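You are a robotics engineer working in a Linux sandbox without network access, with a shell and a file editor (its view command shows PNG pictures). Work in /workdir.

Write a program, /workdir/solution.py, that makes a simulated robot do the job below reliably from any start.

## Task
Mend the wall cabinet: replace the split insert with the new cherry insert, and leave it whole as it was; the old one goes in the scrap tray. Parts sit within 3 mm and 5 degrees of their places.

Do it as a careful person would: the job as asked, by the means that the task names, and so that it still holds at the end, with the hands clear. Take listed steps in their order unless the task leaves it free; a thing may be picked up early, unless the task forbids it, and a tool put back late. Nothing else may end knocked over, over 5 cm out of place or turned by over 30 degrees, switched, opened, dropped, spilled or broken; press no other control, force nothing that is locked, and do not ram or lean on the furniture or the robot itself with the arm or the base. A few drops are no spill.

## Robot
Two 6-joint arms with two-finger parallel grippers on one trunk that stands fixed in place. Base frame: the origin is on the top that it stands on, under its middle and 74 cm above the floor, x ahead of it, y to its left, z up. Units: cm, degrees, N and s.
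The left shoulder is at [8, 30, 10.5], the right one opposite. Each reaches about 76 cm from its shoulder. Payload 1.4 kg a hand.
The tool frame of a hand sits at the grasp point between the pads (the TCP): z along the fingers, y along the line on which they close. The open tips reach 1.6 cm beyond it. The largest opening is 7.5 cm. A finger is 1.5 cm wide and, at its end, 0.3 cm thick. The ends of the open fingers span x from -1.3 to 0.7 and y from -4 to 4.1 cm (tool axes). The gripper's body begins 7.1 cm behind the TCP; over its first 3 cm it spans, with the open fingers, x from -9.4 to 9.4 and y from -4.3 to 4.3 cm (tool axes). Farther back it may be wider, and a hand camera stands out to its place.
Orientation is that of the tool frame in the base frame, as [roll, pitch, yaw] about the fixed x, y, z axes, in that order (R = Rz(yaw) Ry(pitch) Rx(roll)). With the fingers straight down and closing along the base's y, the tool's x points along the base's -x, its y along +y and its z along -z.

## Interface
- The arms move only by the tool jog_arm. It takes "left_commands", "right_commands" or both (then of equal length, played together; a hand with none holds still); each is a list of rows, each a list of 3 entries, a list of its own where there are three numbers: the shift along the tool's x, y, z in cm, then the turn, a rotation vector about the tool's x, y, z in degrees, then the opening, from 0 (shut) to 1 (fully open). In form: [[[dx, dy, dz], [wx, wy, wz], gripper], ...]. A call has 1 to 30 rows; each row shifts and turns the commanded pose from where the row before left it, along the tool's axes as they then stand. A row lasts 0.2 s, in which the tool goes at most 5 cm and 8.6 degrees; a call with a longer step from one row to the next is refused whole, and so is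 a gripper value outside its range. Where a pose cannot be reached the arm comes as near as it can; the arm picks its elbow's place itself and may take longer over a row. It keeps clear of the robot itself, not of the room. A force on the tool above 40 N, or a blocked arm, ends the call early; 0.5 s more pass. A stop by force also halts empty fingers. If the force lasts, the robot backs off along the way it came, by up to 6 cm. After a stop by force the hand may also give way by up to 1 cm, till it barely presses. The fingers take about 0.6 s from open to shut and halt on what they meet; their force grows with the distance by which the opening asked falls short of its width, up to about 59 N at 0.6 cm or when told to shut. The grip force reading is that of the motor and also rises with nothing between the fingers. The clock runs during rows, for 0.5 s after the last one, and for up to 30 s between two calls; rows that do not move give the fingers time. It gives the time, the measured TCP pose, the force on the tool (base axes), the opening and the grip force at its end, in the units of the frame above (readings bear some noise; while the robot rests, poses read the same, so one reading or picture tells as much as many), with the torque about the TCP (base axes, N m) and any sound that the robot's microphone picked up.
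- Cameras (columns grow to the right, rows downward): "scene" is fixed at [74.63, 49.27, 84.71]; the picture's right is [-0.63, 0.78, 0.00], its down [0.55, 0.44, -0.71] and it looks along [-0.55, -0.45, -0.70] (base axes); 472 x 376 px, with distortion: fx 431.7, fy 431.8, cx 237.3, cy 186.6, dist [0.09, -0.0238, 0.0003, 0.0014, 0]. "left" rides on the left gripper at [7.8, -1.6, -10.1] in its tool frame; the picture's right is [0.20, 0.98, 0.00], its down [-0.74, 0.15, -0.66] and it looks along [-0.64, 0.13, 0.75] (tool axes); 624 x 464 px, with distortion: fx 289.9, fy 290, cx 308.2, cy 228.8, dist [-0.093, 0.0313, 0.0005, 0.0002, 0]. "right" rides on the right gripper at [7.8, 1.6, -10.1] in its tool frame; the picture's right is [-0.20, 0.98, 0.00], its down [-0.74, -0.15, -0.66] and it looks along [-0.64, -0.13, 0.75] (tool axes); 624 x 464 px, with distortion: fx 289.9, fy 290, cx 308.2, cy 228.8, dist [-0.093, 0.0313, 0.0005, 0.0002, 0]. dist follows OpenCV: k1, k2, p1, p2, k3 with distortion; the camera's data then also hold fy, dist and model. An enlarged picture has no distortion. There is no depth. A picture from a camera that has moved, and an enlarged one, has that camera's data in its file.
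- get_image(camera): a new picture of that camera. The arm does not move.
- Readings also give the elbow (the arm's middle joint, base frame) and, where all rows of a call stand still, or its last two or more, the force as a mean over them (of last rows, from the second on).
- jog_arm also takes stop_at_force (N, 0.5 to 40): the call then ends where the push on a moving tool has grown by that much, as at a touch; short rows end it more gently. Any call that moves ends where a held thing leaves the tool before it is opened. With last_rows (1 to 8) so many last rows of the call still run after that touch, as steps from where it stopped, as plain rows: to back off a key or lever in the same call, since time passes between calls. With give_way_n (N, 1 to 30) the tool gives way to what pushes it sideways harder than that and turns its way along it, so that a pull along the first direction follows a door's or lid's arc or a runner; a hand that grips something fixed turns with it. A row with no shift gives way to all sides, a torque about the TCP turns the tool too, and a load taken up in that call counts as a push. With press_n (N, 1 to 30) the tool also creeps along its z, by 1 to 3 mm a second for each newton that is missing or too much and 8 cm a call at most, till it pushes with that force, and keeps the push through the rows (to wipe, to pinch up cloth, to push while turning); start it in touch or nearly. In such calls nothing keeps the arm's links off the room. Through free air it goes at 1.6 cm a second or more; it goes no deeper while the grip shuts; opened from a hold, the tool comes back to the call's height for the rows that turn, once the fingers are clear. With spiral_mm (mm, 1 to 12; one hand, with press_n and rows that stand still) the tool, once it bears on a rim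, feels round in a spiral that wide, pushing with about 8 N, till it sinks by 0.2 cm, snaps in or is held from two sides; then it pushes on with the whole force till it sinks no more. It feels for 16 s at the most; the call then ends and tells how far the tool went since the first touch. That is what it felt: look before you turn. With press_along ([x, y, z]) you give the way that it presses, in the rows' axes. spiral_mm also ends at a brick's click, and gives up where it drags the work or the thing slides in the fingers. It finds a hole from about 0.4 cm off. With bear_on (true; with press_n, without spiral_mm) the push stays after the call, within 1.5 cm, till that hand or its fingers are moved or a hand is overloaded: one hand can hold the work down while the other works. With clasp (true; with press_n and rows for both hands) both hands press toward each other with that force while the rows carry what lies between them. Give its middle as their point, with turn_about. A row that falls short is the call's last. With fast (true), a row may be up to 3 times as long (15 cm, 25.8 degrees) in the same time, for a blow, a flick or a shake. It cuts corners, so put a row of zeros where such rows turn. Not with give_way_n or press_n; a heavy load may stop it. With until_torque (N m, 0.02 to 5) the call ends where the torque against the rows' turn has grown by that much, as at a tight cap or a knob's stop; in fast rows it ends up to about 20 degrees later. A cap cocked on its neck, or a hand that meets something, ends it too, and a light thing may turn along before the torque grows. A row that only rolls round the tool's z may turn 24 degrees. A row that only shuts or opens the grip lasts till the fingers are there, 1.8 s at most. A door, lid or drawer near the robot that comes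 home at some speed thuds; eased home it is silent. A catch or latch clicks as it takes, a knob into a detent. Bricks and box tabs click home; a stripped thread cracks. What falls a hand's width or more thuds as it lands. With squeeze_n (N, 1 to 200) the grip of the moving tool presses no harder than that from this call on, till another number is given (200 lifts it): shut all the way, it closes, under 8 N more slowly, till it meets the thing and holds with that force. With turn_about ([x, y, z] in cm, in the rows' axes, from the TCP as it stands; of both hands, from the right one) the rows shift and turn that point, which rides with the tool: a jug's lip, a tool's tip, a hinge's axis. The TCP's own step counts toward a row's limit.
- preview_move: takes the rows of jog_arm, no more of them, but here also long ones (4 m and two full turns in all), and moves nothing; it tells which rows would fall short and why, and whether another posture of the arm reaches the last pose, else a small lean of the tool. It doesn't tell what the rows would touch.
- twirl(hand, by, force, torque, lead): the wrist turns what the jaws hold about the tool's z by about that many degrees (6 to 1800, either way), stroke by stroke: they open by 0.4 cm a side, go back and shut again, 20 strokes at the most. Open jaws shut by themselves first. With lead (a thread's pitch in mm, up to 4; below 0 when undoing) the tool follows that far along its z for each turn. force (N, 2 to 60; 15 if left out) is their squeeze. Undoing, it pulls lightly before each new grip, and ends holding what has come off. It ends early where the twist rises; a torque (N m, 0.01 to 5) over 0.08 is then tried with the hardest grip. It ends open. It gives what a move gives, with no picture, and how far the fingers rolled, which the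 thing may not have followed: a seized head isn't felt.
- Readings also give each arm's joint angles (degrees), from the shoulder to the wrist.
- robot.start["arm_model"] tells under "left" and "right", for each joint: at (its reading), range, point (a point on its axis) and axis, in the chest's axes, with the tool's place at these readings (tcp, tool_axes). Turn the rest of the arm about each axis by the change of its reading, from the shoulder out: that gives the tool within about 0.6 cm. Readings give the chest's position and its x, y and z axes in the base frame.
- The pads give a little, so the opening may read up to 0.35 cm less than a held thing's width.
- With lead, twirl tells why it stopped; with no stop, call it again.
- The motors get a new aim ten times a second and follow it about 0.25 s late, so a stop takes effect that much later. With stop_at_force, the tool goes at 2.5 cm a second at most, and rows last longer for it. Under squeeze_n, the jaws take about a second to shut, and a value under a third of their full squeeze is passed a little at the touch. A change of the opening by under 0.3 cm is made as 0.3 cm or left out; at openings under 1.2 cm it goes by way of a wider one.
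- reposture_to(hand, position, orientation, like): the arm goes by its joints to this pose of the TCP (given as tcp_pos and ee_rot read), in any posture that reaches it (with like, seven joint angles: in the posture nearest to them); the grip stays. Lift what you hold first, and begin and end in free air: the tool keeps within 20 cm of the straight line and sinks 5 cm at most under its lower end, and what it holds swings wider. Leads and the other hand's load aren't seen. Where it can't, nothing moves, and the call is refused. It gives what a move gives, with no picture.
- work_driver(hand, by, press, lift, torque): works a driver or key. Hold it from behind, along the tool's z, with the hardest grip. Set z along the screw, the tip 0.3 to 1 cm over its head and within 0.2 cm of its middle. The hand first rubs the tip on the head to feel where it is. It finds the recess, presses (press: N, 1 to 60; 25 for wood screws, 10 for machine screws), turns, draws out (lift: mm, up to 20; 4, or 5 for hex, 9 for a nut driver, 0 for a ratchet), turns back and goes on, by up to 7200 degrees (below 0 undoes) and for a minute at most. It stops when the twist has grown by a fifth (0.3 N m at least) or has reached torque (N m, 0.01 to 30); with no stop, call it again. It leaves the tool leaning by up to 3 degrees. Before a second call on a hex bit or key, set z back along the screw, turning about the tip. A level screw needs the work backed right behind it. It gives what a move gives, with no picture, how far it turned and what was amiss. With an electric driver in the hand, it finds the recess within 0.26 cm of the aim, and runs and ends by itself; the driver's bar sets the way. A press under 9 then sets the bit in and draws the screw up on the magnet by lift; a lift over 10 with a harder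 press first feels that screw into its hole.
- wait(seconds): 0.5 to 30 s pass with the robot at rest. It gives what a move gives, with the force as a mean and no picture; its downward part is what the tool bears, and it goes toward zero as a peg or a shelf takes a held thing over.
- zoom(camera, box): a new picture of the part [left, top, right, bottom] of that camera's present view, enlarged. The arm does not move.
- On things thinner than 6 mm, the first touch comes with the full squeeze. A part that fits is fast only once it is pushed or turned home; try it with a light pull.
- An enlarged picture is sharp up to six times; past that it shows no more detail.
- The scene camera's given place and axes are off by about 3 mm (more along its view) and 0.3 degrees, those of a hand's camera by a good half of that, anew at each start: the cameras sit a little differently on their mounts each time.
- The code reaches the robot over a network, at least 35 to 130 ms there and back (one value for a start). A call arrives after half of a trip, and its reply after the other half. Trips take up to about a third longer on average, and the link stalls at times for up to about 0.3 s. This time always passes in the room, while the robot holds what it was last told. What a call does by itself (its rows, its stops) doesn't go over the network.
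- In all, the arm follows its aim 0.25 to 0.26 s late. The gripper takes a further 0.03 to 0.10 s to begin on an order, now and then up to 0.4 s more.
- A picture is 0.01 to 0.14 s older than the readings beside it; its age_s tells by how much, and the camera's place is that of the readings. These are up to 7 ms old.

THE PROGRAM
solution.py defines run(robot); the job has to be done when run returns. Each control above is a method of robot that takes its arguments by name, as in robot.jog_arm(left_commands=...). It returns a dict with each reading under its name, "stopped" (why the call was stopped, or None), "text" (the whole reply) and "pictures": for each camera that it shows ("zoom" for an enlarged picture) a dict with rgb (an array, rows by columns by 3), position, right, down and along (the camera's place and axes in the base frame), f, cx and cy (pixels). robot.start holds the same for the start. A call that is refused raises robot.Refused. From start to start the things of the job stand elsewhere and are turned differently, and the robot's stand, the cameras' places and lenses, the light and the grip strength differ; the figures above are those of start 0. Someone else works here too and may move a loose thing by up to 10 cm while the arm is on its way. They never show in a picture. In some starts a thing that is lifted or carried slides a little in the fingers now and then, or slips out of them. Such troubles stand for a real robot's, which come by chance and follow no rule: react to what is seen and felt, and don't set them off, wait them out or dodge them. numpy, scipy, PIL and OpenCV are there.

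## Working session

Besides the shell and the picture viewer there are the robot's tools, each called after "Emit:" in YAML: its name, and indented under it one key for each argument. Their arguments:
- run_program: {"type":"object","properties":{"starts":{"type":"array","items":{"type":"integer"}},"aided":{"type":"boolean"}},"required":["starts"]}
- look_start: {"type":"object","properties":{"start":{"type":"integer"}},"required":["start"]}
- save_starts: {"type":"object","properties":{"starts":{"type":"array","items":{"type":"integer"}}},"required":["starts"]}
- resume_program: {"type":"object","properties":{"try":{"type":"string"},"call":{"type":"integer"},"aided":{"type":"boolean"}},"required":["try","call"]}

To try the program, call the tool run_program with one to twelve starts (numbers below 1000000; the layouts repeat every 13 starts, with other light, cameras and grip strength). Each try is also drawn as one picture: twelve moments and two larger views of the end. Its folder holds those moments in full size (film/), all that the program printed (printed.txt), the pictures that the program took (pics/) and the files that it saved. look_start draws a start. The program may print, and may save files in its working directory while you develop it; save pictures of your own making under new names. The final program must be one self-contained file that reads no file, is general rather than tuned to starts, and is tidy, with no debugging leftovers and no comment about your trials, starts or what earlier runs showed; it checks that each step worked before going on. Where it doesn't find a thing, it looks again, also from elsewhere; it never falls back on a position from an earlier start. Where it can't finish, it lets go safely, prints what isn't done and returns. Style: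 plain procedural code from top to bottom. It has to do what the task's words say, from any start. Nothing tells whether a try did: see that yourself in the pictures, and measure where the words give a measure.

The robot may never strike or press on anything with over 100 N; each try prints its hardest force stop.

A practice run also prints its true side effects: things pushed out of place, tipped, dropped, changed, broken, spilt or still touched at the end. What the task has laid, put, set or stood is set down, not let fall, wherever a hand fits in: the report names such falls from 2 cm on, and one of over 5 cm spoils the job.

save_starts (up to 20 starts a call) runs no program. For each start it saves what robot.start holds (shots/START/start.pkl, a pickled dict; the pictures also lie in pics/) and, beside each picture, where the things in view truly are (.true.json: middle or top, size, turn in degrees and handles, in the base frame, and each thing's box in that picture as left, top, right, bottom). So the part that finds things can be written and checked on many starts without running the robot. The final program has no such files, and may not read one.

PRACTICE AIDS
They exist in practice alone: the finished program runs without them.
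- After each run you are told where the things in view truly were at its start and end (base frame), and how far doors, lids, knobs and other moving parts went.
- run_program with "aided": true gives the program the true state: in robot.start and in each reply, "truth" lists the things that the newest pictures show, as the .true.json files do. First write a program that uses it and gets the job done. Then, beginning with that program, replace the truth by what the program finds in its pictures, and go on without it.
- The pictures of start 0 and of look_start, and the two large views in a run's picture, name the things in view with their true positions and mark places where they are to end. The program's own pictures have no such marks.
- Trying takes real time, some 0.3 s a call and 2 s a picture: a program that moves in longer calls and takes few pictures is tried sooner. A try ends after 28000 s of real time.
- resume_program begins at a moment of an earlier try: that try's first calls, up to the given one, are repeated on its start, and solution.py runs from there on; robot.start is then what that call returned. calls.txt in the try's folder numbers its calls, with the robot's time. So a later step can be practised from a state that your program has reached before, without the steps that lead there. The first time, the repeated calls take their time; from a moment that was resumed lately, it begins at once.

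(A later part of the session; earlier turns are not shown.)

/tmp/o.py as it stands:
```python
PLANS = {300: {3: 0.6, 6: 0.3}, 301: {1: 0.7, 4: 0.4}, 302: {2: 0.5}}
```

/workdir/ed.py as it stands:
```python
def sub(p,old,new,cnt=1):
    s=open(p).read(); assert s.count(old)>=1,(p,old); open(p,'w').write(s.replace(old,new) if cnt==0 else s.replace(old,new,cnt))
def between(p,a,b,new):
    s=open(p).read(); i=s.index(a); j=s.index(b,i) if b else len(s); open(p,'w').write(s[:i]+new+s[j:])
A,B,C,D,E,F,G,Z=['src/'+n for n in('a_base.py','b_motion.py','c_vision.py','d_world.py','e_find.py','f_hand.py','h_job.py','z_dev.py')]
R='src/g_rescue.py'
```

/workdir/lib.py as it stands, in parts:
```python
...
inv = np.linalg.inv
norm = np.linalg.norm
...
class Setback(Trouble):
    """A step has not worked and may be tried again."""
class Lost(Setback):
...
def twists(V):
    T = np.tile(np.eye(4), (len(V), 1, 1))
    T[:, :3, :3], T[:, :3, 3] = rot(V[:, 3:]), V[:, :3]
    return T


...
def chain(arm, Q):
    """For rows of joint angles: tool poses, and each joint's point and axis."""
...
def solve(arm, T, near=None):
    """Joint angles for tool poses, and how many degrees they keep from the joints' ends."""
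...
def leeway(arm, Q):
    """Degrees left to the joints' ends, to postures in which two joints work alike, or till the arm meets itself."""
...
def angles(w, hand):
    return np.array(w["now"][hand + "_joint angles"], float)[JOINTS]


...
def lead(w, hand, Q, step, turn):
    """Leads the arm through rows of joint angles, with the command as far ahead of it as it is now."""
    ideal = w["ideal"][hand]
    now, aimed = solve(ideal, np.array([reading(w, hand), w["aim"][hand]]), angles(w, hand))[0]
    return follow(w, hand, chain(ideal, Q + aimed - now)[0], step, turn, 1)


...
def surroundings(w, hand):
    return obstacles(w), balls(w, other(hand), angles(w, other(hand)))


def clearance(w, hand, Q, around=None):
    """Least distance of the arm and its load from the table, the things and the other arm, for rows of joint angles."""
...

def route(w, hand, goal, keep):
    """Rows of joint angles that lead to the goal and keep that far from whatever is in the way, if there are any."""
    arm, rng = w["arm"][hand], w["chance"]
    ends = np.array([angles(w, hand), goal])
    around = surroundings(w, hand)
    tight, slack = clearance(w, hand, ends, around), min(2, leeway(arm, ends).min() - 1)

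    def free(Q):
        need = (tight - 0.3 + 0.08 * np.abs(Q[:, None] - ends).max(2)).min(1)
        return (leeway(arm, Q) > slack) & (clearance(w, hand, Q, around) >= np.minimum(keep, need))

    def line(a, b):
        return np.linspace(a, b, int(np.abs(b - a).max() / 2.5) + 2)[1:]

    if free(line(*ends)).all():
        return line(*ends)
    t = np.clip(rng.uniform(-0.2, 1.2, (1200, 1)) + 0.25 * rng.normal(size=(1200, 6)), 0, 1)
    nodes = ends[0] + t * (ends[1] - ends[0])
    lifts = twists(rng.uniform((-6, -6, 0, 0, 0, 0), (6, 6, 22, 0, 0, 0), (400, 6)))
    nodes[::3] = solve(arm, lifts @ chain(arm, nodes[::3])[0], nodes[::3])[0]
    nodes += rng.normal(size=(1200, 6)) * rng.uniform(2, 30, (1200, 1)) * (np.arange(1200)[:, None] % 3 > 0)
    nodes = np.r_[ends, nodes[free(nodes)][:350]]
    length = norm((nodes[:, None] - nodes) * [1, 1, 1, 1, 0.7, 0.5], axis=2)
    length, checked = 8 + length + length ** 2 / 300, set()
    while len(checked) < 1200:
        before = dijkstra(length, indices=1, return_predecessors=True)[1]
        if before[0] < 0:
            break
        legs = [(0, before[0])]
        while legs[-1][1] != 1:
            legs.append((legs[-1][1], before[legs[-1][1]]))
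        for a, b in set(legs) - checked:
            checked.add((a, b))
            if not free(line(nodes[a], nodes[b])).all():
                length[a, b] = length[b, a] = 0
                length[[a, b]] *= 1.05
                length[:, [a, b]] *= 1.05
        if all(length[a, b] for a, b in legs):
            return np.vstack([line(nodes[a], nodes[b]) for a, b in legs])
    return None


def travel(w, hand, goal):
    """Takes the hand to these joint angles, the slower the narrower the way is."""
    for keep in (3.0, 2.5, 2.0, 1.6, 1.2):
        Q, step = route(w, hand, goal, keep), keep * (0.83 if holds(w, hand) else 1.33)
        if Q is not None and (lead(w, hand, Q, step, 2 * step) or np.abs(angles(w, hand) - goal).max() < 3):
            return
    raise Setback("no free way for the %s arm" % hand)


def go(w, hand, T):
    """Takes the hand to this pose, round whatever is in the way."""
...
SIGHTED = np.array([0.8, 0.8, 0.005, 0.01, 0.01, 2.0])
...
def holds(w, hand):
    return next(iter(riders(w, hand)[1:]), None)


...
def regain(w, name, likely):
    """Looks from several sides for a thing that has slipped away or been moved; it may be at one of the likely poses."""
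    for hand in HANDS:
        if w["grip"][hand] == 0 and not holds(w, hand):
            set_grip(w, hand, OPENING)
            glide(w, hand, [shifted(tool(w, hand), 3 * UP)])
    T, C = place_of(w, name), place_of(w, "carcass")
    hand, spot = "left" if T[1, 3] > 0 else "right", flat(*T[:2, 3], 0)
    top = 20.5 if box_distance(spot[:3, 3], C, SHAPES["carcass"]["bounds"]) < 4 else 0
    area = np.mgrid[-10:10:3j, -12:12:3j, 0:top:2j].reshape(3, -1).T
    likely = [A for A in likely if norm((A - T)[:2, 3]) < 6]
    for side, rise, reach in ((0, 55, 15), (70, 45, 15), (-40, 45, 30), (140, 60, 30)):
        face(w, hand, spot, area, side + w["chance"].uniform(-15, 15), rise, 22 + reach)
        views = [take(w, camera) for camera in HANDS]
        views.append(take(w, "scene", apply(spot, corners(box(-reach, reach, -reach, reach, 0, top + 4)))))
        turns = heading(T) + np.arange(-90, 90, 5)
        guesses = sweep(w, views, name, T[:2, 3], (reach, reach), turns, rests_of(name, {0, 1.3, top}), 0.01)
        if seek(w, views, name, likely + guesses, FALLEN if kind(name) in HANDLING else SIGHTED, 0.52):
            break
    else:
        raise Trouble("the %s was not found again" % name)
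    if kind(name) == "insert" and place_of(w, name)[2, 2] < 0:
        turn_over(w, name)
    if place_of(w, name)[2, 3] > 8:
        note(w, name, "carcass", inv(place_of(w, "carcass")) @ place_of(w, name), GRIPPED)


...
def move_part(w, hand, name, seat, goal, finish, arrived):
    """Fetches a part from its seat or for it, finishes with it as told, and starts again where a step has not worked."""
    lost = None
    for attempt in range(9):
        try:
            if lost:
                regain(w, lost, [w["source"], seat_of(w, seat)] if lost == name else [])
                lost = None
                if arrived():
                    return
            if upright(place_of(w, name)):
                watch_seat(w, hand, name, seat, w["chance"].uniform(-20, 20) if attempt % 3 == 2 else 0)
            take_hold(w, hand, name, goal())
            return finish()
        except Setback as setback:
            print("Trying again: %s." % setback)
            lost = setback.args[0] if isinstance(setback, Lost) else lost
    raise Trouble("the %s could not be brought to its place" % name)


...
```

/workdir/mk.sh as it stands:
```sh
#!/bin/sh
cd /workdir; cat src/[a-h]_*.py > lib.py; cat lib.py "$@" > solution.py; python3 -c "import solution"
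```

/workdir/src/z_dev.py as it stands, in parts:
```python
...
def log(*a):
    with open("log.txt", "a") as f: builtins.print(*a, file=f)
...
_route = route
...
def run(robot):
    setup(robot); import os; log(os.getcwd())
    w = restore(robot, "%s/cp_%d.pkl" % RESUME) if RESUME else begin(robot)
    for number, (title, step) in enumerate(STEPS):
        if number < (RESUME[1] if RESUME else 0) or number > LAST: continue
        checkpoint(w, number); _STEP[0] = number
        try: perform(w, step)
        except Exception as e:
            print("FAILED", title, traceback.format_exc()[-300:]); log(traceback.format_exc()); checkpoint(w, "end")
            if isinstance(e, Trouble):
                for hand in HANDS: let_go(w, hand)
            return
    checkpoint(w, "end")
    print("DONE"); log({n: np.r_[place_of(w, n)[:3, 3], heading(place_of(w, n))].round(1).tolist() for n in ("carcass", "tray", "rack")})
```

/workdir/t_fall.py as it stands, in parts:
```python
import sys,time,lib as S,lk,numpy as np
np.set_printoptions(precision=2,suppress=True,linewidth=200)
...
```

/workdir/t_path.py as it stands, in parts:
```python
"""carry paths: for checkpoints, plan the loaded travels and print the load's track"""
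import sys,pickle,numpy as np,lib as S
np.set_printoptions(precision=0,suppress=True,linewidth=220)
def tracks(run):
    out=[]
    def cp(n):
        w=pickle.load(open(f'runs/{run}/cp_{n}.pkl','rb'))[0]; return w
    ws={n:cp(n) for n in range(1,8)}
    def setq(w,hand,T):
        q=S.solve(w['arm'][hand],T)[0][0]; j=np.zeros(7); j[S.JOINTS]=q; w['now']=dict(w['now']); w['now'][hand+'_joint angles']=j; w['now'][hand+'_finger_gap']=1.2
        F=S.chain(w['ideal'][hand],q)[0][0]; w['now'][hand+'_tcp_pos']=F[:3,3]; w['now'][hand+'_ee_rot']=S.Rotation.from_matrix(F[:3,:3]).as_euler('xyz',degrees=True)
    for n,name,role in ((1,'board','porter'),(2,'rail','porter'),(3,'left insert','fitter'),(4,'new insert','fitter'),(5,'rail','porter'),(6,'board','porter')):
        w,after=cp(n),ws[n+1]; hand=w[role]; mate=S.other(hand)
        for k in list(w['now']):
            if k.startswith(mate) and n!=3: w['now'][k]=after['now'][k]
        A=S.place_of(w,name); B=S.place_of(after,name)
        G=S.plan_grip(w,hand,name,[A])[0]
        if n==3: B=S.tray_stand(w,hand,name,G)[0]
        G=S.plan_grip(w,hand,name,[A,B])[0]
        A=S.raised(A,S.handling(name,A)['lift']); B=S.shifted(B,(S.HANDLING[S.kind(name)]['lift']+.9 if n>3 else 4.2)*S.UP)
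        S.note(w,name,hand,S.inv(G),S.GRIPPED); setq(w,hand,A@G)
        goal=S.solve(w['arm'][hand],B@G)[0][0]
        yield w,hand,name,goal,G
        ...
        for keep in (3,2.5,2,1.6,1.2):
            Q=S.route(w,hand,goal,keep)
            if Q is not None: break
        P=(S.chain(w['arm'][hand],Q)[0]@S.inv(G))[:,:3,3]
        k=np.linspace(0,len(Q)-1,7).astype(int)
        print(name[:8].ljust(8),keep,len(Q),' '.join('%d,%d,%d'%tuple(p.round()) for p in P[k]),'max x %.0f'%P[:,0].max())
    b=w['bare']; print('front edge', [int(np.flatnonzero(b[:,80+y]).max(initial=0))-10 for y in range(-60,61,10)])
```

```bash
cd /workdir && sed -i "s/if k.startswith(mate) and n!=3:/if k.startswith(mate+'_') and k in after['now'] and n!=3:/" t_path.py && python3 t_path.py 023_start303 021_start223 021_start228 2>&1 | tail -30
```

```text
023_start303
board    3 74 18,-2,26 29,-6,36 38,-21,39 38,-40,39 29,-56,40 16,-65,35 20,-50,4 max x 40
rail     3 56 23,-4,23 29,-15,23 28,-25,20 26,-33,18 22,-39,16 19,-43,12 20,-48,5 max x 29
left ins 3 43 23,4,20 30,10,19 35,18,17 37,27,15 35,33,11 31,37,8 26,37,5 max x 37
new inse 3 27 34,26,4 35,23,7 35,19,10 33,14,14 32,10,17 29,6,20 22,4,21 max x 35
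rail     3 48 20,-48,5 24,-46,10 31,-40,14 35,-32,18 35,-21,22 31,-10,26 22,-3,23 max x 36
board    3 79 19,-51,4 16,-58,17 21,-58,31 33,-45,32 36,-26,33 28,-10,34 17,-2,25 max x 37
front edge [38, 38, 38, 38, 38, 38, 38, 38, 38, 38, 38, -10, -10]
021_start223
board    3 59 21,-4,25 28,-12,27 32,-21,28 34,-33,26 31,-45,24 23,-55,22 13,-52,4 max x 34
rail     3 55 26,-4,23 33,-12,23 36,-25,17 33,-36,12 26,-42,10 19,-45,8 13,-51,5 max x 36
left ins 3 40 26,4,20 30,11,20 32,18,19 31,24,16 28,28,14 26,31,12 22,34,5 max x 32
new inse 3 25 29,22,4 29,21,6 29,19,8 30,15,12 30,10,16 28,5,21 25,3,21 max x 30
rail     3 55 14,-50,5 21,-47,8 26,-42,11 29,-34,15 31,-25,19 31,-13,23 25,-3,23 max x 32
board    3 62 13,-53,5 21,-56,21 30,-48,22 35,-37,24 36,-24,26 30,-13,27 20,-3,25 max x 36
front edge [34, 34, 34, 34, 34, 33, 33, 33, 33, 33, 33, 33, 33]
021_start228
board    3 75 18,2,25 32,-6,31 42,-26,27 41,-48,30 29,-65,37 19,-70,30 21,-52,4 max x 42
rail     3 65 22,0,23 31,-9,24 36,-20,23 38,-36,22 34,-50,21 22,-62,20 21,-50,5 max x 39
left ins 3 39 24,7,20 30,10,20 36,16,19 37,24,16 36,30,14 33,36,11 27,38,5 max x 37
new inse 3 21 34,26,4 35,23,7 35,19,9 34,15,13 32,11,15 29,8,18 23,7,21 max x 35
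rail     3 63 21,-51,6 22,-57,18 32,-49,22 39,-35,26 38,-21,28 31,-9,27 21,0,23 max x 40
board    3 71 20,-53,4 19,-60,18 29,-56,28 41,-40,29 44,-22,30 34,-6,30 16,2,25 max x 45
front edge [35, 38, 38, 38, 38, 19, 9, 12, 38, 38, 38, -10, -10]
```

```bash
cd /workdir && cat > /tmp/e.py <<'EOF'
from ed import *
between(B, "def route(", "def go(", '''def line(a, b):
    return np.linspace(a, b, int(np.abs(b - a).max() / 2.5) + 2)[1:]


def passage(w, hand, goal, keep):
    """A test of rows of joint angles on the way to the goal: whether they keep that far from whatever is in the way."""
    arm, ends, around = w["arm"][hand], np.array([angles(w, hand), goal]), surroundings(w, hand)
    tight, slack = clearance(w, hand, ends, around), min(2, leeway(arm, ends).min() - 1)

    def free(Q):
        need = (tight - 0.3 + 0.08 * np.abs(Q[:, None] - ends).max(2)).min(1)
        return (leeway(arm, Q) > slack) & (clearance(w, hand, Q, around) >= np.minimum(keep, need))

    return free


def route(w, hand, goal, free):
    """Rows of joint angles that lead to the goal and all pass this test, if there are any."""
    arm, rng, ends = w["arm"][hand], w["chance"], np.array([angles(w, hand), goal])
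    if free(line(*ends)).all():
        return line(*ends)
    t = np.clip(rng.uniform(-0.2, 1.2, (1200, 1)) + 0.25 * rng.normal(size=(1200, 6)), 0, 1)
    nodes = ends[0] + t * (ends[1] - ends[0])
    lifts = twists(rng.uniform((-6, -6, 0, 0, 0, 0), (6, 6, 22, 0, 0, 0), (400, 6)))
    nodes[::3] = solve(arm, lifts @ chain(arm, nodes[::3])[0], nodes[::3])[0]
    nodes += rng.normal(size=(1200, 6)) * rng.uniform(2, 30, (1200, 1)) * (np.arange(1200)[:, None] % 3 > 0)
    nodes = np.r_[ends, nodes[free(nodes)][:350]]
    length = norm((nodes[:, None] - nodes) * [1, 1, 1, 1, 0.7, 0.5], axis=2)
    length, checked = 8 + length + length ** 2 / 300, set()
    while len(checked) < 1200:
        before = dijkstra(length, indices=1, return_predecessors=True)[1]
        if before[0] < 0:
            break
        legs = [(0, before[0])]
        while legs[-1][1] != 1:
            legs.append((legs[-1][1], before[legs[-1][1]]))
        for a, b in set(legs) - checked:
            checked.add((a, b))
            if not free(line(nodes[a], nodes[b])).all():
                length[a, b] = length[b, a] = 0
                length[[a, b]] *= 1.05
                length[:, [a, b]] *= 1.05
        if all(length[a, b] for a, b in legs):
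            return np.vstack([line(nodes[a], nodes[b]) for a, b in legs])
    return None


def bend_route(w, hand, Q, free):
    """Bends a route so that the load goes a short way, level, low and over the bench rather than the floor."""
    rng, held, t = w["chance"], w["things"][holds(w, hand)]["at"], np.linspace(0, 1, len(Q) + 1)
    Q = np.r_[[angles(w, hand)], Q]
    for size in np.geomspace(14, 3, 120):
        bumps = np.sin(np.pi * t) * np.exp(-((t - rng.uniform(0, 1, (60, 1))) / rng.uniform(0.1, 0.5, (60, 1))) ** 2)
        trials = np.r_[[Q], Q + size * bumps[..., None] * rng.normal(size=(60, 1, 6)) * rng.uniform(0, 1, (60, 1, 1))]
        M = (chain(w["arm"][hand], trials.reshape(-1, 6))[0] @ held).reshape(61, -1, 4, 4)
        x, y, z = np.moveaxis(M[..., :3, 3], -1, 0)
        risk = 1 + np.maximum(z, 8) / 6 + (np.maximum(x - 20, 0) ** 2 + np.maximum(np.abs(y) - 50, 0) ** 2) / 20
        risk += 25 * (1 - np.abs(M[..., 2, 2]))
        steps = np.abs(np.diff(trials, axis=1)).max(2)
        cost = ((risk[:, 1:] + risk[:, :-1]) * (norm(np.diff(M[..., :3, 3], axis=1), axis=2) + steps ** 2 / 8)).sum(1)
        Q = next((trials[k] for k in np.argsort(cost)[:5] if cost[k] < cost[0] and free(trials[k, 1:]).all()), Q)
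    return np.vstack([line(a, b) for a, b in zip(Q, Q[1:])])


def travel(w, hand, goal):
    """Takes the hand to these joint angles, the slower the narrower the way is."""
    for keep in (3.0, 2.5, 2.0, 1.6, 1.2):
        free, step = passage(w, hand, goal, keep), keep * (0.83 if holds(w, hand) else 1.33)
        Q = route(w, hand, goal, free)
        if Q is not None:
            Q = bend_route(w, hand, Q, free) if holds(w, hand) else Q
            if lead(w, hand, Q, step, 2 * step) or np.abs(angles(w, hand) - goal).max() < 3:
                return
    raise Setback("no free way for the %s arm" % hand)


''')
sub(Z, '''def route(w, hand, goal, keep):
    Q = _route(w, hand, goal, keep)
    if Q is None: log("   no route at keep", keep)''', '''def route(w, hand, goal, free):
    Q = _route(w, hand, goal, free)
    if Q is None: log("   no route")''')
sub('t_path.py', '''            Q=S.route(w,hand,goal,keep)
            if Q is not None: break
''', '''            free=S.passage(w,hand,goal,keep); Q=S.route(w,hand,goal,free)
            if Q is not None: break
        t=time.time(); Q=S.bend_route(w,hand,Q,free); t=time.time()-t
        tilt=np.degrees(np.arccos((S.chain(w['arm'][hand],Q)[0]@S.inv(G))[:,2,2].clip(-1,1))).max()
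''')
sub('t_path.py', "'max x %.0f'%P[:,0].max())", "'max x %.0f tilt %.0f %.0fs lee %.0f'%(P[:,0].max(),tilt,t,S.leeway(w['arm'][hand],Q).min()))")
sub('t_path.py', "import sys,", "import sys,time,")
EOF
python3 /tmp/e.py; ./mk.sh; python3 t_path.py 023_start303 021_start223 021_start228 2>&1 | grep -v front
```

```text
023_start303
board    3 98 18,-2,26 23,-6,31 25,-19,25 28,-29,23 27,-41,22 19,-54,24 20,-50,4 max x 28 tilt 23 5s lee 6
rail     3 64 22,-4,23 27,-15,22 27,-23,17 26,-29,13 23,-35,11 21,-40,10 20,-48,5 max x 27 tilt 18 3s lee 10
left ins 3 56 23,5,20 25,14,18 24,19,16 24,24,14 24,31,11 25,36,8 26,37,5 max x 26 tilt 35 2s lee 6
new inse 3 37 32,26,4 29,23,7 28,21,9 28,19,15 27,15,17 25,9,20 22,4,21 max x 32 tilt 13 2s lee 2
rail     3 76 20,-48,5 21,-43,8 23,-35,9 24,-32,12 26,-26,16 26,-13,25 22,-3,23 max x 27 tilt 16 3s lee 6
board    3 93 19,-51,4 17,-51,15 21,-45,23 28,-31,24 26,-18,25 23,-10,28 17,-2,25 max x 28 tilt 13 6s lee 5
021_start223
board    3 83 21,-4,25 23,-11,25 25,-17,26 26,-24,25 27,-33,22 23,-49,21 13,-52,4 max x 27 tilt 22 4s lee 3
rail     3 83 26,-4,23 31,-17,21 29,-28,15 25,-32,13 24,-40,10 19,-44,8 13,-51,5 max x 32 tilt 17 3s lee 9
left ins 3 51 25,5,20 27,16,15 23,23,12 23,26,11 24,28,11 24,32,11 22,34,5 max x 27 tilt 36 2s lee 5
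new inse 3 26 29,22,4 28,21,6 28,20,8 30,15,12 30,10,16 28,7,20 25,3,21 max x 30 tilt 9 2s lee 17
rail     3 62 14,-50,5 20,-45,7 24,-39,10 26,-34,13 29,-28,16 31,-16,22 25,-3,23 max x 32 tilt 12 3s lee 12
board    3 72 13,-53,5 19,-51,19 23,-44,20 25,-36,22 27,-25,25 24,-14,25 20,-3,25 max x 27 tilt 18 4s lee 2
021_start228
board    3 94 17,2,25 24,-9,26 26,-19,22 25,-27,21 26,-41,24 20,-50,21 21,-52,4 max x 27 tilt 28 6s lee 2
rail     3 95 22,0,23 29,-12,22 29,-21,21 31,-30,20 29,-47,20 18,-60,17 21,-50,5 max x 31 tilt 20 4s lee 2
left ins 3 55 24,7,20 29,14,18 27,23,14 27,27,12 29,30,11 30,35,10 27,38,5 max x 31 tilt 35 2s lee 5
new inse 3 28 34,27,4 32,25,5 31,22,7 30,20,8 31,15,11 30,11,14 23,7,21 max x 34 tilt 14 2s lee 0
rail     3 92 21,-51,6 24,-53,18 29,-41,20 27,-28,22 24,-18,24 21,-9,26 21,0,23 max x 29 tilt 13 3s lee 2
board    3 98 20,-53,4 18,-53,19 30,-41,25 30,-29,26 26,-18,27 25,-4,27 16,2,25 max x 31 tilt 26 6s lee 2
```

```bash
cd /workdir && cat > /tmp/e.py <<'EOF'
from ed import *
between(B, "def bend_route(", "def travel(", '''def bend_route(w, hand, Q, free):
    """Bends a route so that the load goes a short way, level, low and over the bench rather than the floor."""
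    arm, rng, held = w["arm"][hand], w["chance"], w["things"][holds(w, hand)]["at"]
    Q = np.r_[[angles(w, hand)], Q]
    t, slack = np.linspace(0, 1, len(Q)), min(leeway(arm, Q).min(), 8) - 0.5
    for size in np.geomspace(14, 3, 120):
        bumps = np.sin(np.pi * t) * np.exp(-((t - rng.uniform(0, 1, (60, 1))) / rng.uniform(0.1, 0.5, (60, 1))) ** 2)
        trials = np.r_[[Q], Q + size * bumps[..., None] * rng.normal(size=(60, 1, 6)) * rng.uniform(0, 1, (60, 1, 1))]
        M = (chain(arm, trials.reshape(-1, 6))[0] @ held).reshape(61, -1, 4, 4)
        x, y, z = np.moveaxis(M[..., :3, 3], -1, 0)
        risk = 1 + np.maximum(z, 8) / 6 + (np.maximum(x - 20, 0) ** 2 + np.maximum(np.abs(y) - 50, 0) ** 2) / 20
        risk += 25 * (1 - np.abs(M[..., 2, 2]))
        length = norm(np.diff(M[..., :3, 3], axis=1), axis=2) + np.abs(np.diff(trials, axis=1)).max(2) ** 2 / 8
        cost = ((risk[:, 1:] + risk[:, :-1]) * length).sum(1)
        better = [trials[k] for k in np.argsort(cost)[:6] if cost[k] < cost[0]]
        Q = next((rows for rows in better if leeway(arm, rows).min() > slack and free(rows[1:]).all()), Q)
    gone = np.r_[0, np.abs(np.diff(Q, axis=0)).max(1).cumsum()]
    return np.transpose([np.interp(line(0, gone[-1]), gone, column) for column in Q.T])


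''')
sub(R, 'else SIGHTED, 0.52):', 'else SIGHTED, 0.64):')
sub(R, '''            lost = setback.args[0] if isinstance(setback, Lost) else lost
''', '''            lost = setback.args[0] if isinstance(setback, Lost) else name if w["things"][name]["on"] is None else lost
''')
EOF
python3 /tmp/e.py; ./mk.sh; python3 t_path.py 023_start303 021_start228 2>&1 | grep -v front
```

```text
023_start303
board    3 64 18,-2,27 23,-6,31 25,-18,24 27,-27,23 26,-38,22 20,-48,21 20,-50,4 max x 27 tilt 21 4s lee 8
rail     3 52 23,-4,23 27,-15,22 27,-24,19 27,-32,16 23,-38,13 20,-42,11 20,-48,5 max x 27 tilt 18 2s lee 7
left ins 3 42 23,5,20 25,14,16 24,24,12 23,28,10 24,32,9 24,35,7 26,37,5 max x 26 tilt 35 2s lee 8
new inse 3 26 33,26,4 29,22,7 28,19,9 28,16,13 27,12,16 26,8,20 22,4,21 max x 33 tilt 6 1s lee 10
rail     3 47 20,-48,5 22,-42,8 24,-35,10 26,-29,14 26,-23,19 26,-14,25 22,-3,23 max x 26 tilt 15 3s lee 8
board    3 71 19,-51,4 16,-52,15 21,-48,23 28,-36,24 28,-23,25 23,-12,28 17,-2,25 max x 29 tilt 14 3s lee 8
021_start228
board    3 69 17,2,25 24,-8,25 27,-21,21 28,-33,21 26,-44,23 20,-52,20 21,-52,4 max x 29 tilt 23 4s lee 8
rail     3 65 22,-1,23 28,-10,22 32,-20,21 34,-34,20 30,-46,19 21,-59,18 21,-50,5 max x 34 tilt 18 4s lee 13
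left ins 3 38 24,7,20 29,13,18 27,21,15 27,26,12 29,30,11 30,35,10 27,38,5 max x 30 tilt 35 2s lee 5
new inse 3 21 33,27,4 31,24,5 31,21,7 31,17,11 31,13,14 30,9,17 23,7,21 max x 33 tilt 11 2s lee 0
rail     3 56 21,-50,6 20,-44,7 22,-35,7 22,-30,9 23,-22,13 24,-12,20 21,0,23 max x 24 tilt 21 4s lee 14
board    3 69 20,-53,4 17,-54,17 24,-50,23 31,-38,25 30,-25,25 31,-10,28 16,2,25 max x 32 tilt 16 3s lee 8
```

```bash
cd /workdir && echo 'PLANS = {304: {3: 0.35, 5: 0.3}, 305: {2: 0.55}, 306: {1: 0.5, 4: 0.55}, 309: {3: 0.7, 6: 0.5}}' > /tmp/o.py && ./mk.sh src/z_dev.py /tmp/o.py; sed -i 's/traceback.format_exc()\[-300:\])/repr(e))/' src/z_dev.py; ./mk.sh src/z_dev.py /tmp/o.py; rm -rf runs/00[0-9]_*/pics runs/01[0-9]_*/pics; df -h /workdir | tail -1
```

```text
/dev/vda        252G  3.5G   78G   5% /
```

Emit:
run_program:
  starts: [304,305,306,309]
  aided: true

```text
start 304: the program ran to its end; ended at 589 s after 179 calls; force stops 0; side effects: wc insert split on the floor; wc insert split was dropped, not set down; picture: runs/024_start304/film.png
truly, at the start (base frame, cm): wall cabinet carcass middle [17.3, 0.6, 10.7], turned 102.0 degrees; long rail middle [21.8, 1.6, 2.2], turned 102.0 degrees; long rail middle [21.8, 1.6, 19.6], turned 102.0 degrees; tenoned rail middle [21.8, 1.6, 10.9], turned 102.0 degrees; long stile middle [24.5, -11.4, 10.9], turned -78.0 degrees; short muntin middle [21.8, 1.6, 6.6], turned 102.0 degrees; long stile middle [19.1, 14.5, 10.9], turned 102.0 degrees; short muntin middle [21.8, 1.6, 15.2], turned 102.0 degrees; cherry insert middle [23.1, -4.8, 6.5], turned 102.0 degrees; cherry insert middle [20.4, 8.0, 6.5], turned 102.0 degrees; cherry insert middle [23.1, -4.8, 15.1], turned 102.0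 degrees; cherry insert middle [34.0, 27.2, 3.7], turned 90.0 degrees; cabinet top board middle [17.3, 0.6, 22.4], turned 102.0 degrees; split insert middle [20.4, 8.0, 15.1], turned 102.0 degrees; scrap tray top [26.7, 41.5, 0.4], turned 90.0 degrees; scrap tray middle [26.7, 41.5, 1.1], turned 90.0 degrees
truly, at the end (base frame, cm): wall cabinet carcass middle [17.3, 0.5, 10.7], turned 102.0 degrees; long rail middle [21.8, 1.5, 2.2], turned 102.0 degrees; long rail middle [21.5, -50.2, 2.7], turned 0.0 degrees; tenoned rail middle [21.7, 1.5, 10.9], turned 102.0 degrees; long stile middle [24.5, -11.4, 10.9], turned -76.0 degrees; short muntin middle [21.8, 1.5, 6.6], turned 102.0 degrees; long stile middle [19.0, 14.4, 10.9], turned 99.0 degrees; short muntin middle [21.7, 1.4, 15.2], turned 102.0 degrees; cherry insert middle [23.1, -4.9, 6.5], turned 102.0 degrees; cherry insert middle [20.4, 7.9, 6.5], turned 102.0 degrees; cherry insert middle [23.1, -5.0, 15.1], turned 102.0 degrees; cherry insert middle [34.0, 27.2, 3.7], turned 90.0 degrees; shelf unit middle [15.3, 7.0, 5.8], turned 102.0 degrees; cabinet top board middle [21.4, -51.8, 1.9], turned 0.0 degrees; split insert middle [17.7, -30.9, -73.8], turned 39.0 degrees; scrap tray top [26.7, 41.5, 0.4], turned 90.0 degrees
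   INJECT drop left insert [24.57 19.78 16.9   4.28 15.26 43.23] c114
   SOUND c115 heard thud, thud, thud
Trying again: the left insert is not where it was.
Trying again: the fingers missed the left insert.
Trying again: the fingers missed the left insert.
Trying again: the right hand finds no grip on the left insert.
Trying again: the right hand finds no grip on the left insert.
Trying again: the right hand finds no grip on the left insert.
Trying again: the right hand finds no grip on the left insert.
Trying again: the right hand finds no grip on the left insert.
Trying again: the right hand finds no grip on the left insert.
FAILED lay the split insert in the tray Trouble('the left insert could not be brought to its place')

start 305: the program ran to its end; ended at 667 s after 372 calls; force stops 0; side effects: none; picture: runs/024_start305/film.png
truly, at the start (base frame, cm): wall cabinet carcass middle [17.8, -7.3, 10.7], turned 104.0 degrees; long rail middle [22.3, -6.2, 2.2], turned 104.0 degrees; long rail middle [22.3, -6.2, 19.6], turned 104.0 degrees; tenoned rail middle [22.3, -6.2, 10.9], turned 104.0 degrees; long stile middle [25.6, -18.9, 10.9], turned -76.0 degrees; short muntin middle [22.3, -6.2, 6.6], turned 104.0 degrees; long stile middle [19.0, 6.6, 10.9], turned 104.0 degrees; short muntin middle [22.3, -6.2, 15.2], turned 104.0 degrees; cherry insert middle [23.9, -12.5, 6.5], turned 104.0 degrees; cherry insert middle [20.6, 0.2, 6.5], turned 104.0 degrees; cherry insert middle [23.9, -12.5, 15.1], turned 104.0 degrees; cherry insert middle [29.0, 22.2, 3.7], turned 90.0 degrees; cabinet top board middle [17.8, -7.3, 22.4], turned 104.0 degrees; split insert middle [20.6, 0.2, 15.1], turned 104.0 degrees; scrap tray top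 [21.7, 36.5, 0.4], turned 90.0 degrees; scrap tray middle [21.7, 36.5, 1.1], turned 90.0 degrees
truly, at the end (base frame, cm): wall cabinet carcass middle [17.8, -7.4, 10.7], turned 105.0 degrees; long rail middle [22.3, -6.2, 2.2], turned 105.0 degrees; long rail middle [22.3, -6.2, 19.6], turned 105.0 degrees; tenoned rail middle [22.3, -6.2, 10.9], turned 105.0 degrees; long stile middle [25.6, -19.0, 10.9], turned -75.0 degrees; short muntin middle [22.3, -6.2, 6.6], turned 104.0 degrees; long stile middle [19.0, 6.6, 10.9], turned 103.0 degrees; short muntin middle [22.3, -6.2, 15.2], turned 105.0 degrees; cherry insert middle [23.9, -12.6, 6.5], turned 105.0 degrees; cherry insert middle [20.6, 0.1, 6.5], turned 105.0 degrees; cherry insert middle [23.9, -12.6, 15.1], turned 105.0 degrees; cherry insert middle [20.6, 0.0, 15.1], turned 105.0 degrees; cabinet top board middle [17.8, -7.4, 22.4], turned 105.0 degrees; split insert middle [22.7, 36.1, 0.6], turned 175.0 degrees; scrap tray top [21.7, 36.6, 0.4], turned 90.0 degrees; scrap tray middle [21.7, 36.6, 1.1], turned 90.0 degrees
   INJECT drop rail [ 25.42 -39.01  22.54  -0.74   6.06 -83.84] c78
   SOUND c79 heard thud
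Trying again: the rail is not where it was.
Trying again: the new insert did not go in.
DONE

start 306: the program ran to its end; ended at 861 s after 431 calls; force stops 0; side effects: none; picture: runs/024_start306/film.png
truly, at the start (base frame, cm): wall cabinet carcass middle [16.4, 2.3, 10.7], turned 73.0 degrees; long rail middle [20.8, 1.0, 2.2], turned 73.0 degrees; long rail middle [20.8, 1.0, 19.6], turned 73.0 degrees; tenoned rail middle [20.8, 1.0, 10.9], turned 73.0 degrees; long stile middle [16.9, -11.7, 10.9], turned -107.0 degrees; short muntin middle [20.8, 1.0, 6.6], turned 73.0 degrees; long stile middle [24.6, 13.6, 10.9], turned 73.0 degrees; short muntin middle [20.8, 1.0, 15.2], turned 73.0 degrees; cherry insert middle [18.8, -5.3, 6.5], turned 73.0 degrees; cherry insert middle [22.7, 7.2, 6.5], turned 73.0 degrees; cherry insert middle [18.8, -5.3, 15.1], turned 73.0 degrees; cherry insert middle [34.0, 27.2, 3.7], turned 90.0 degrees; cabinet top board middle [16.4, 2.3, 22.4], turned 73.0 degrees; split insert middle [22.7, 7.2, 15.1], turned 73.0 degrees; scrap tray top [26.7, 41.5, 0.4], turned 90.0 degrees; scrap tray middle [26.7, 41.5, 1.1], turned 90.0 degrees
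truly, at the end (base frame, cm): wall cabinet carcass middle [16.2, 1.9, 10.7], turned 73.0 degrees; long rail middle [20.7, 0.5, 2.2], turned 72.0 degrees; long rail middle [20.6, 0.5, 19.6], turned 73.0 degrees; tenoned rail middle [20.7, 0.5, 10.9], turned 73.0 degrees; long stile middle [16.7, -12.1, 10.9], turned -109.0 degrees; short muntin middle [20.7, 0.5, 6.6], turned 73.0 degrees; long stile middle [24.6, 13.1, 10.9], turned 73.0 degrees; short muntin middle [20.7, 0.5, 15.2], turned 73.0 degrees; cherry insert middle [18.7, -5.7, 6.5], turned 73.0 degrees; cherry insert middle [22.6, 6.7, 6.5], turned 73.0 degrees; cherry insert middle [18.7, -5.7, 15.1], turned 73.0 degrees; cherry insert middle [22.6, 6.6, 15.1], turned 73.0 degrees; cabinet top board middle [16.2, 1.9, 22.4], turned 73.0 degrees; split insert middle [26.6, 40.7, 0.6], turned 180.0 degrees; scrap tray top [26.7, 41.7, 0.4], turned 90.0 degrees; scrap tray middle [26.7, 41.7, 1.1], turned 90.0 degrees
   INJECT drop board [ 27.78 -31.71  22.07  -5.09   9.27 -64.16] c45
Trying again: the board is not where it was.
   INJECT drop new insert [29.15 16.96  9.6   6.98 11.5  -5.98] c169
   SOUND c170 heard thud, thud
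Trying again: the new insert is not where it was.
Trying again: the left arm cannot reach that far.
DONE

start 309: the program ran to its end; ended at 641 s after 178 calls; force stops 0; side effects: none; picture: runs/024_start309/film.png
truly, at the start (base frame, cm): wall cabinet carcass middle [15.9, -4.3, 10.7], turned 91.0 degrees; long rail middle [20.5, -4.2, 2.2], turned 91.0 degrees; long rail middle [20.5, -4.2, 19.6], turned 91.0 degrees; tenoned rail middle [20.5, -4.2, 10.9], turned 91.0 degrees; long stile middle [20.7, -17.4, 10.9], turned -89.0 degrees; short muntin middle [20.5, -4.2, 6.6], turned 91.0 degrees; long stile middle [20.2, 9.0, 10.9], turned 91.0 degrees; short muntin middle [20.5, -4.2, 15.2], turned 91.0 degrees; cherry insert middle [20.6, -10.7, 6.5], turned 91.0 degrees; cherry insert middle [20.3, 2.4, 6.5], turned 91.0 degrees; cherry insert middle [20.6, -10.7, 15.1], turned 91.0 degrees; cherry insert middle [29.0, 27.2, 3.7], turned 90.0 degrees; cabinet top board middle [15.9, -4.3, 22.4], turned 91.0 degrees; split insert middle [20.3, 2.4, 15.1], turned 91.0 degrees; scrap tray top [21.7, 41.5, 0.4], turned 90.0 degrees; scrap tray middle [21.7, 41.5, 1.1], turned 90.0 degrees
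truly, at the end (base frame, cm): wall cabinet carcass middle [15.9, -4.5, 10.7], turned 91.0 degrees; long rail middle [20.5, -4.4, 2.2], turned 91.0 degrees; long rail middle [14.4, -50.1, 2.7], turned 0.0 degrees; tenoned rail middle [20.5, -4.5, 10.9], turned 91.0 degrees; long stile middle [20.7, -17.6, 10.9], turned -89.0 degrees; short muntin middle [20.5, -4.4, 6.6], turned 91.0 degrees; long stile middle [20.3, 8.8, 10.9], turned 91.0 degrees; short muntin middle [20.5, -4.5, 15.2], turned 91.0 degrees; cherry insert middle [20.6, -11.0, 6.5], turned 91.0 degrees; cherry insert middle [20.4, 2.1, 6.5], turned 91.0 degrees; cherry insert middle [20.6, -11.0, 15.1], turned 91.0 degrees; cherry insert middle [29.4, 27.2, 3.7], turned 90.0 degrees; shelf unit middle [15.1, 2.2, 5.8], turned 91.0 degrees; cabinet top board middle [14.4, -51.6, 1.9], turned 0.0 degrees; split insert middle [22.7, 40.4, 1.8], turned -89.0 degrees; scrap tray top [21.7, 41.7, 0.4], turned 91.0 degrees
   INJECT drop left insert [25.73 32.36 10.85 -1.36 14.1  54.64] c112
Trying again: the left insert is not where it was.
Trying again: the new insert is not where it was.
Trying again: the right hand finds no grip on the new insert.
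Trying again: the right hand finds no grip on the new insert.
Trying again: the right hand finds no grip on the new insert.
Trying again: the right hand finds no grip on the new insert.
Trying again: the right hand finds no grip on the new insert.
Trying again: the right hand finds no grip on the new insert.
Trying again: the new insert is not where it was.
Trying again: the right hand finds no grip on the new insert.
FAILED fit the new insert Trouble('the new insert could not be brought to its place')
```

```bash
cd /workdir && f() { grep -v "plan_grip\|groove_depths \[\]\|tray_stand" runs/024_start$1/log.txt | grep -A$2 "INJECT drop $3" | sed 's/array//g; s/  */ /g' | cut -c1-200; }; echo 306; f 306 42 new; echo 305; f 305 8 rail; echo 309; f 309 22 left; echo 304; f 304 12 left
```

```text
306
 INJECT drop new insert [29.15 16.96 9.6 6.98 11.5 -5.98] c169
 SOUND c170 heard thud, thud
Trying again: the new insert is not where it was.
Trying again: the left arm cannot reach that far.
 SWEEP L503 c177 new insert truth [('cherry inser', 33.7, 13.2, 0.2, 84.0, 90), ('split insert', 26.6, 40.7, 0.6, 180.0, 90)]
 sweep [[30.0, 13.7, 0.2, -5.5, 0.0]]
 L028 t458 c177 0.1s L1317/0.81(0.1,0.2) R1390/0.77(0.1,0.1) S1072/0.79 | car1514/0.81 lin76/0.93 rin101/0.87 rac764/0.76 tra488/0.69 nin219/0.92
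 seek ('new insert', True, ([29.96, 13.7 , 0.23, 4.97, 89.95, -4.39]))
 regain ('new insert', ([ 36.82, 12.98, 0.22, -4.39, -89.87, -4.97]), 'c177')
 L029 t486 c184 0.0s L397/0.84(0.1,0.3) S492/0.82 | car436/0.81 tra23/0.97 nin231/0.87
 pinch ('left', 'new insert', 'gap', 6.77, 'c189')
 L030 t497 c194 0.0s L387/0.81(0.0,0.0) S540/0.81 | car474/0.76 lin16/0.99 rac12/0.57 tra54/0.93 nin178/0.90
 hold new insert [-0.06 -0.05 -0.16 0.12 0.03 0.31] gap 6.77
 meeting (([ 24.47, 4.39, 30.48, 7.08, -95.37, 56.32]), ([ 0. , -4.15, 3.45]), ([ 0. , 0.77, -0.64]))
 L031 t517 c201 0.1s L350/0.83(0.1,0.2) R1220/0.75(0.1,0.2) S738/0.79 | car1003/0.71 boa131/0.93 rai39/0.95 lin18/0.85 rin97/0.80 rac169/0.82 tra85/0.84 nin300/0.80
 hold new insert [ 0. 0.02 0.02 -0.04 0. -0.56] gap 6.77
 L032 t526 c205 0.1s L346/0.85(0.1,0.1) R857/0.85(0.1,0.2) S537/0.80 | car607/0.80 boa130/0.94 rai39/0.94 rin68/0.74 rac141/0.83 nin281/0.79
 hold new insert [-0.01 0.01 0.01 -0.05 0.24 0.14] gap 6.77
 L033 t533 c211 0.1s L345/0.86(0.0,0.1) R915/0.81(0.1,0.2) S533/0.81 | car707/0.81 boa130/0.94 rai39/0.95 rin60/0.75 rac136/0.87 nin255/0.78
 hold new insert [ 0.03 -0. -0.03 0.02 -0.13 0.12] gap 6.77
 pinch ('right', 'new insert', 'gap', 0.33, 'c216')
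 L034 t545 c221 0.1s L311/0.91(0.1,0.1) R802/0.73(0.1,0.2) S621/0.78 | car655/0.73 boa98/0.94 rai61/0.96 rin55/0.82 rac139/0.84 nin212/0.83
 hold new insert [0.06 0.04 0. 0.08 0.25 0.25] gap 0.33
 meeting (([30.63, -8.61, 11.03, 4.43, -3.35, -5.17]), ([0. , 0. , 5.4]), ([ 0. , -0.74, -0.67]))
 L035 t570 c228 0.1s L240/0.87(0.1,0.2) R898/0.83(0.1,0.2) S1258/0.83 | car1250/0.79 boa98/0.91 rai44/0.90 rin95/0.93 rac144/0.90 nin307/0.92
 hold new insert [ 0.03 0.06 0.1 0.1 -0.41 0.12] gap 0.33
 L036 t578 c233 0.1s L682/0.80(0.2,0.3) R894/0.83(0.0,0.1) S981/0.83 | car1276/0.77 boa87/0.80 rai37/0.95 rin156/0.87 rac144/0.90 nin316/0.94
 hold new insert [-0.03 0.06 -0.07 0.55 0.13 -0.31] gap 0.33
 L037 t586 c240 0.1s L636/0.79(0.1,0.2) R818/0.82(0.0,0.1) S781/0.84 | car1164/0.77 boa92/0.76 rai37/0.95 rin128/0.90 rac137/0.91 nin295/0.93
 hold new insert [-0.01 0.04 -0.03 -0.09 0.04 0.05] gap 0.33
 pinch ('left', 'new insert', 'gap', 0.33, 'c245')
 L038 t600 c250 0.1s L628/0.76(0.0,0.2) R848/0.80(0.1,0.2) S775/0.82 | car1138/0.75 boa130/0.72 rai66/0.95 rin138/0.96 rac133/0.93 nin255/0.90
 hold new insert [ 0.09 -0.05 -0.07 -0.01 0.31 -0.16] gap 0.33
 L039 t617 c256 0.1s L679/0.83(0.1,0.1) R1459/0.77(0.1,0.2) S1360/0.81 | car1221/0.76 boa57/0.91 rai30/0.92 lin44/0.88 rin167/0.91 rac492/0.74 tra324/0.72 nin285/0.92
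 hold new insert [-0.02 -0.03 0.14 -0.24 0.3 0. ] gap 0.33
 L040 t623 c263 0.1s L1540/0.85(0.0,0.1) R2066/0.78(0.0,0.1) S1106/0.83 | car1762/0.77 boa200/0.93 rai121/0.93 lin28/0.86 rin222/0.88 rac392/0.82 tra189/0.63 nin429/0.90
 peer [ 0. -0. 8.15 -0.17 0.54 -0.16]
 L041 t629 c270 0.1s L1385/0.86(0.1,0.3) R2065/0.79(0.0,0.1) S1085/0.84 | car1697/0.76 boa177/0.94 rai113/0.94 lin28/0.81 rin208/0.88 rac401/0.83 tra192/0.70 nin426/0.91
 peer [-0.01 -0.1 6.62 -0.53 -0.06 0.18]
 L042 t634 c277 0.1s L1389/0.84(0.0,0.2) R2050/0.79(0.0,0.1) S1085/0.84 | car1708/0.75 boa171/0.94 rai106/0.94 lin28/0.92 rin209/0.87 rac395/0.83 tra191/0.70 nin433/0.90
 peer [ 0. 0.03 6.64 -0.09 -0.14 0.32]
 L043 t640 c284 0.1s L1070/0.84(0.0,0.1) R1998/0.79(0.0,0.1) S1037/0.83 | car1505/0.74 boa168/0.93 rai98/0.94 lin28/0.90 rin183/0.91 rac399/0.82 tra191/0.70 nin385/0.90
 peer [ 0.02 0.01 5.45 0.1 0.04 -0.1 ]
305
 INJECT drop rail [ 25.42 -39.01 22.54 -0.74 6.06 -83.84] c78
 SOUND c79 heard thud
Trying again: the rail is not where it was.
 SWEEP L501 c86 rail truth [('long rail', 23.4, -32.9, 2.4, 27.0, 172)]
 sweep [[24.0, -33.2, 0.0, -62.4, 1.0], [23.9, -33.1, 1.3, -62.8, 1.0], [34.9, -44.6, 0.0, 0.7, 1.0]]
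 L015 t248 c86 0.1s L965/0.85(0.1,0.0) R580/0.92(0.1,0.3) S816/0.85 | car900/0.78 boa540/0.90 rai552/0.97 lin48/0.90 rin37/0.68
 seek ('rail', True, ([ 24.03, -33.4 , 0.91, -7.42, -4.56, -62.77]))
 regain ('rail', ([ 24.03, -33.4 , 0.91, -7.42, -4.56, -62.77]), 'c86')
== step 3 call 86 t 247.6 MB 290
309
 INJECT drop left insert [25.73 32.36 10.85 -1.36 14.1 54.64] c112
Trying again: the left insert is not where it was.
 SWEEP L501 c121 left insert truth [('cherry inser', 29.4, 27.2, 3.7, 90.0, 8), ('split insert', 22.7, 40.4, 1.8, -89.0, 90)]
 sweep [[19.3, 40.7, 1.5, -2.2, 0.0], [19.1, 40.6, 0.2, -1.0, 0.0], [15.9, 40.5, 1.5, -0.3, 0.0], [15.3, 40.6, 0.2, 0.2, 0.0], [24.9, 26.8, 0.2, 88.6, 0.0]]
 L020 t333 c121 0.1s L921/0.72(0.3,0.3) R1199/0.78(0.1,0.1) S929/0.72 | car748/0.76 lin209/0.81 rin65/0.97 rac1026/0.76 tra453/0.78 nin229/0.25
 seek ('left insert', True, ([19.39, 39.89, 1.72, -8.77, 89.64, -7.71]))
 regain ('left insert', ([19.39, 39.89, 1.72, -8.77, 89.64, -7.71]), 'c121')
== step 4 call 121 t 333.1 MB 286
 L021 t373 c128 0.0s L620/0.68(0.2,0.3) S795/0.76 | car473/0.80 lin88/0.63 rac408/0.84 tra276/0.72 nin127/0.15
 L022 t373 c128 0.0s L676/0.68(0.1,0.1) S811/0.76 | car470/0.79 lin88/0.63 rac423/0.80 tra276/0.71 nin187/0.39
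Trying again: the new insert is not where it was.
 SWEEP L502 c134 new insert truth [('cherry inser', 29.4, 27.2, 3.7, 90.0, 8), ('split insert', 22.7, 40.4, 1.8, -89.0, 90)]
 sweep [[23.9, 27.8, 0.2, 0.6, 0.0], [23.8, 26.4, 0.2, 0.3, 0.0], [28.3, 28.4, 0.2, -87.4, 0.0], [28.8, 27.5, 0.2, -93.5, 0.0], [29.3, 32.8, 1.5, -89.3, 0.0]]
 L023 t399 c134 0.1s L870/0.80(0.0,0.3) R1228/0.78(0.1,0.1) S911/0.77 | car871/0.75 lin186/0.86 rin65/0.97 rac1020/0.79 tra391/0.72 nin140/0.79
 seek ('new insert', True, ([23.35, 26.45, 0.02, 0.65, 91.87, 0.52]))
 regain ('new insert', ([ 30.25, 26.44, -0.21, 0.51, -88.13, -0.65]), 'c134')
Trying again: the right hand finds no grip on the new insert.
 SWEEP L503 c138 new insert truth [('cherry inser', 29.4, 27.2, 3.7, 90.0, 8), ('split insert', 22.7, 40.4, 1.8, -89.0, 90)]
 sweep [[27.2, 26.6, 0.2, -4.4, 0.0], [28.4, 26.4, 0.2, -88.1, 0.0], [28.3, 28.5, 0.2, -87.3, 0.0], [28.3, 20.6, 0.2, 86.4, 0.0], [28.0, 25.8, 0.2, 9.4, 0.0]]
 L024 t423 c138 0.1s L682/0.81(0.1,0.2) R1223/0.77(0.1,0.0) S686/0.75 | car834/0.76 lin100/0.69 rin65/0.96 rac811/0.81 tra314/0.68 nin139/0.76
 seek ('new insert', True, ([ 30.21, 26.44, -0.27, 0.53, -84.93, -0.65]))
 regain ('new insert', ([ 30.21, 26.44, -0.27, 0.53, -84.93, -0.65]), 'c138')
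Trying again: the right hand finds no grip on the new insert.
304
 INJECT drop left insert [24.57 19.78 16.9 4.28 15.26 43.23] c114
 SOUND c115 heard thud, thud, thud
Trying again: the left insert is not where it was.
 SWEEP L501 c122 left insert truth [('cherry inser', 34.0, 27.2, 3.7, 90.0, 0), ('split insert', 17.7, -30.9, -73.8, 39.0, 90)]
 sweep [[16.7, 26.3, 1.5, 0.2, 0.0], [22.5, 26.8, 1.5, 89.1, 0.0]]
 L020 t362 c122 0.1s L768/0.77(0.0,0.2) R1333/0.73(0.0,0.3) S1125/0.76 | car1111/0.73 lin181/0.77 rin83/0.85 rac768/0.77 tra441/0.68 nin200/0.81
 seek ('left insert', True, ([ 22.43, 26.72, 1.29, -69.54, 68.26, 68.37]))
 regain ('left insert', ([ 22.43, 26.72, 1.29, -69.54, 68.26, 68.37]), 'c122')
 L021 t385 c128 0.0s L813/0.67(0.2,0.4) S957/0.72 | car219/0.71 lin157/0.74 rac658/0.69 tra449/0.61 nin146/0.76
Trying again: the fingers missed the left insert.
 SWEEP L502 c139 left insert truth [('cherry inser', 34.0, 27.2, 3.7, 90.0, 0), ('split insert', 17.7, -30.9, -73.8, 39.0, 90)]
 sweep [[16.6, 26.4, 1.5, -0.7, 0.0], [23.5, 26.4, 1.5, 179.5, 0.0], [32.4, 27.4, 0.2, 94.3, 0.0], [32.0, 20.4, 0.2, 87.8, 0.0], [32.4, 21.4, 0.2, 94.3, 0.0]]
 L022 t405 c139 0.1s L924/0.68(0.1,0.3) R1359/0.71(0.0,0.2) S1125/0.74 | car994/0.71 lin162/0.77 rin76/0.85 rac883/0.66 tra653/0.69 nin248/0.80
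```

```bash
cd /workdir && grep -B14 -A12 "did not go in" runs/024_start305/log.txt | grep "peer\|hold\|Trying\|release\|pinch\|L0[0-9]*" | sed 's/array//g; s/  */ /g' | cut -c1-150 | grep -v "^ L" ; grep -B2 "did not go in" runs/024_start305/log.txt | cut -c1-200; grep -h "Trying" runs/02[01]*/log.txt | sort | uniq -c
```

```text
 pinch ('left', 'new insert', 'gap', 0.34, 'c132')
 hold new insert [-0.05 -0.02 -0.01 -0.37 -0.28 -0.27] gap 0.34
 hold new insert [-0.05 -0.01 -0.03 0.83 0.47 0.13] gap 0.34
 peer [-0.17 -0.04 8.06 0.01 0.22 0.29]
 peer [-0.05 -0. 7.85 -0.05 -0.18 -0.1 ]
 peer [ 0.06 0.03 6.71 -0.23 -0.27 -0.1 ]
 peer [ 0.02 0.06 5.88 -1.08 -0.34 0.17]
Trying again: the new insert did not go in.
 hold new insert [-0.02 -0.02 -0. 0.14 0.2 -0.03] gap 0.34
 peer [ 0.11 -0.02 7.83 0.21 0.09 0.16]
 peer [ 0.06 0.01 7.93 0.04 0.04 -0.01]
 peer [-0.02 -0.03 6.83 0.02 -0.03 -0.12]
 peer [-0.05 0. 5.21 0.01 0.02 -0.02]
 peer [-0.01 -0.09 0.11 0.13 0.04 -0. ]
 L027 t412 c170 0.1s L1428/0.80(0.0,0.1) R1846/0.83(0.0,0.1) S1201/0.83 | car2061/0.81 boa107/0.39 rai33/0.83 lin15/0.88 rin172/0.94 rac315/0.75 tra143/0.68 nin382/0.90
   peer [ 0.02  0.06  5.88 -1.08 -0.34  0.17]
Trying again: the new insert did not go in.
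      7 Trying again: the left insert has not come down into the tray.
      1 Trying again: the right hand lost its hold.
```

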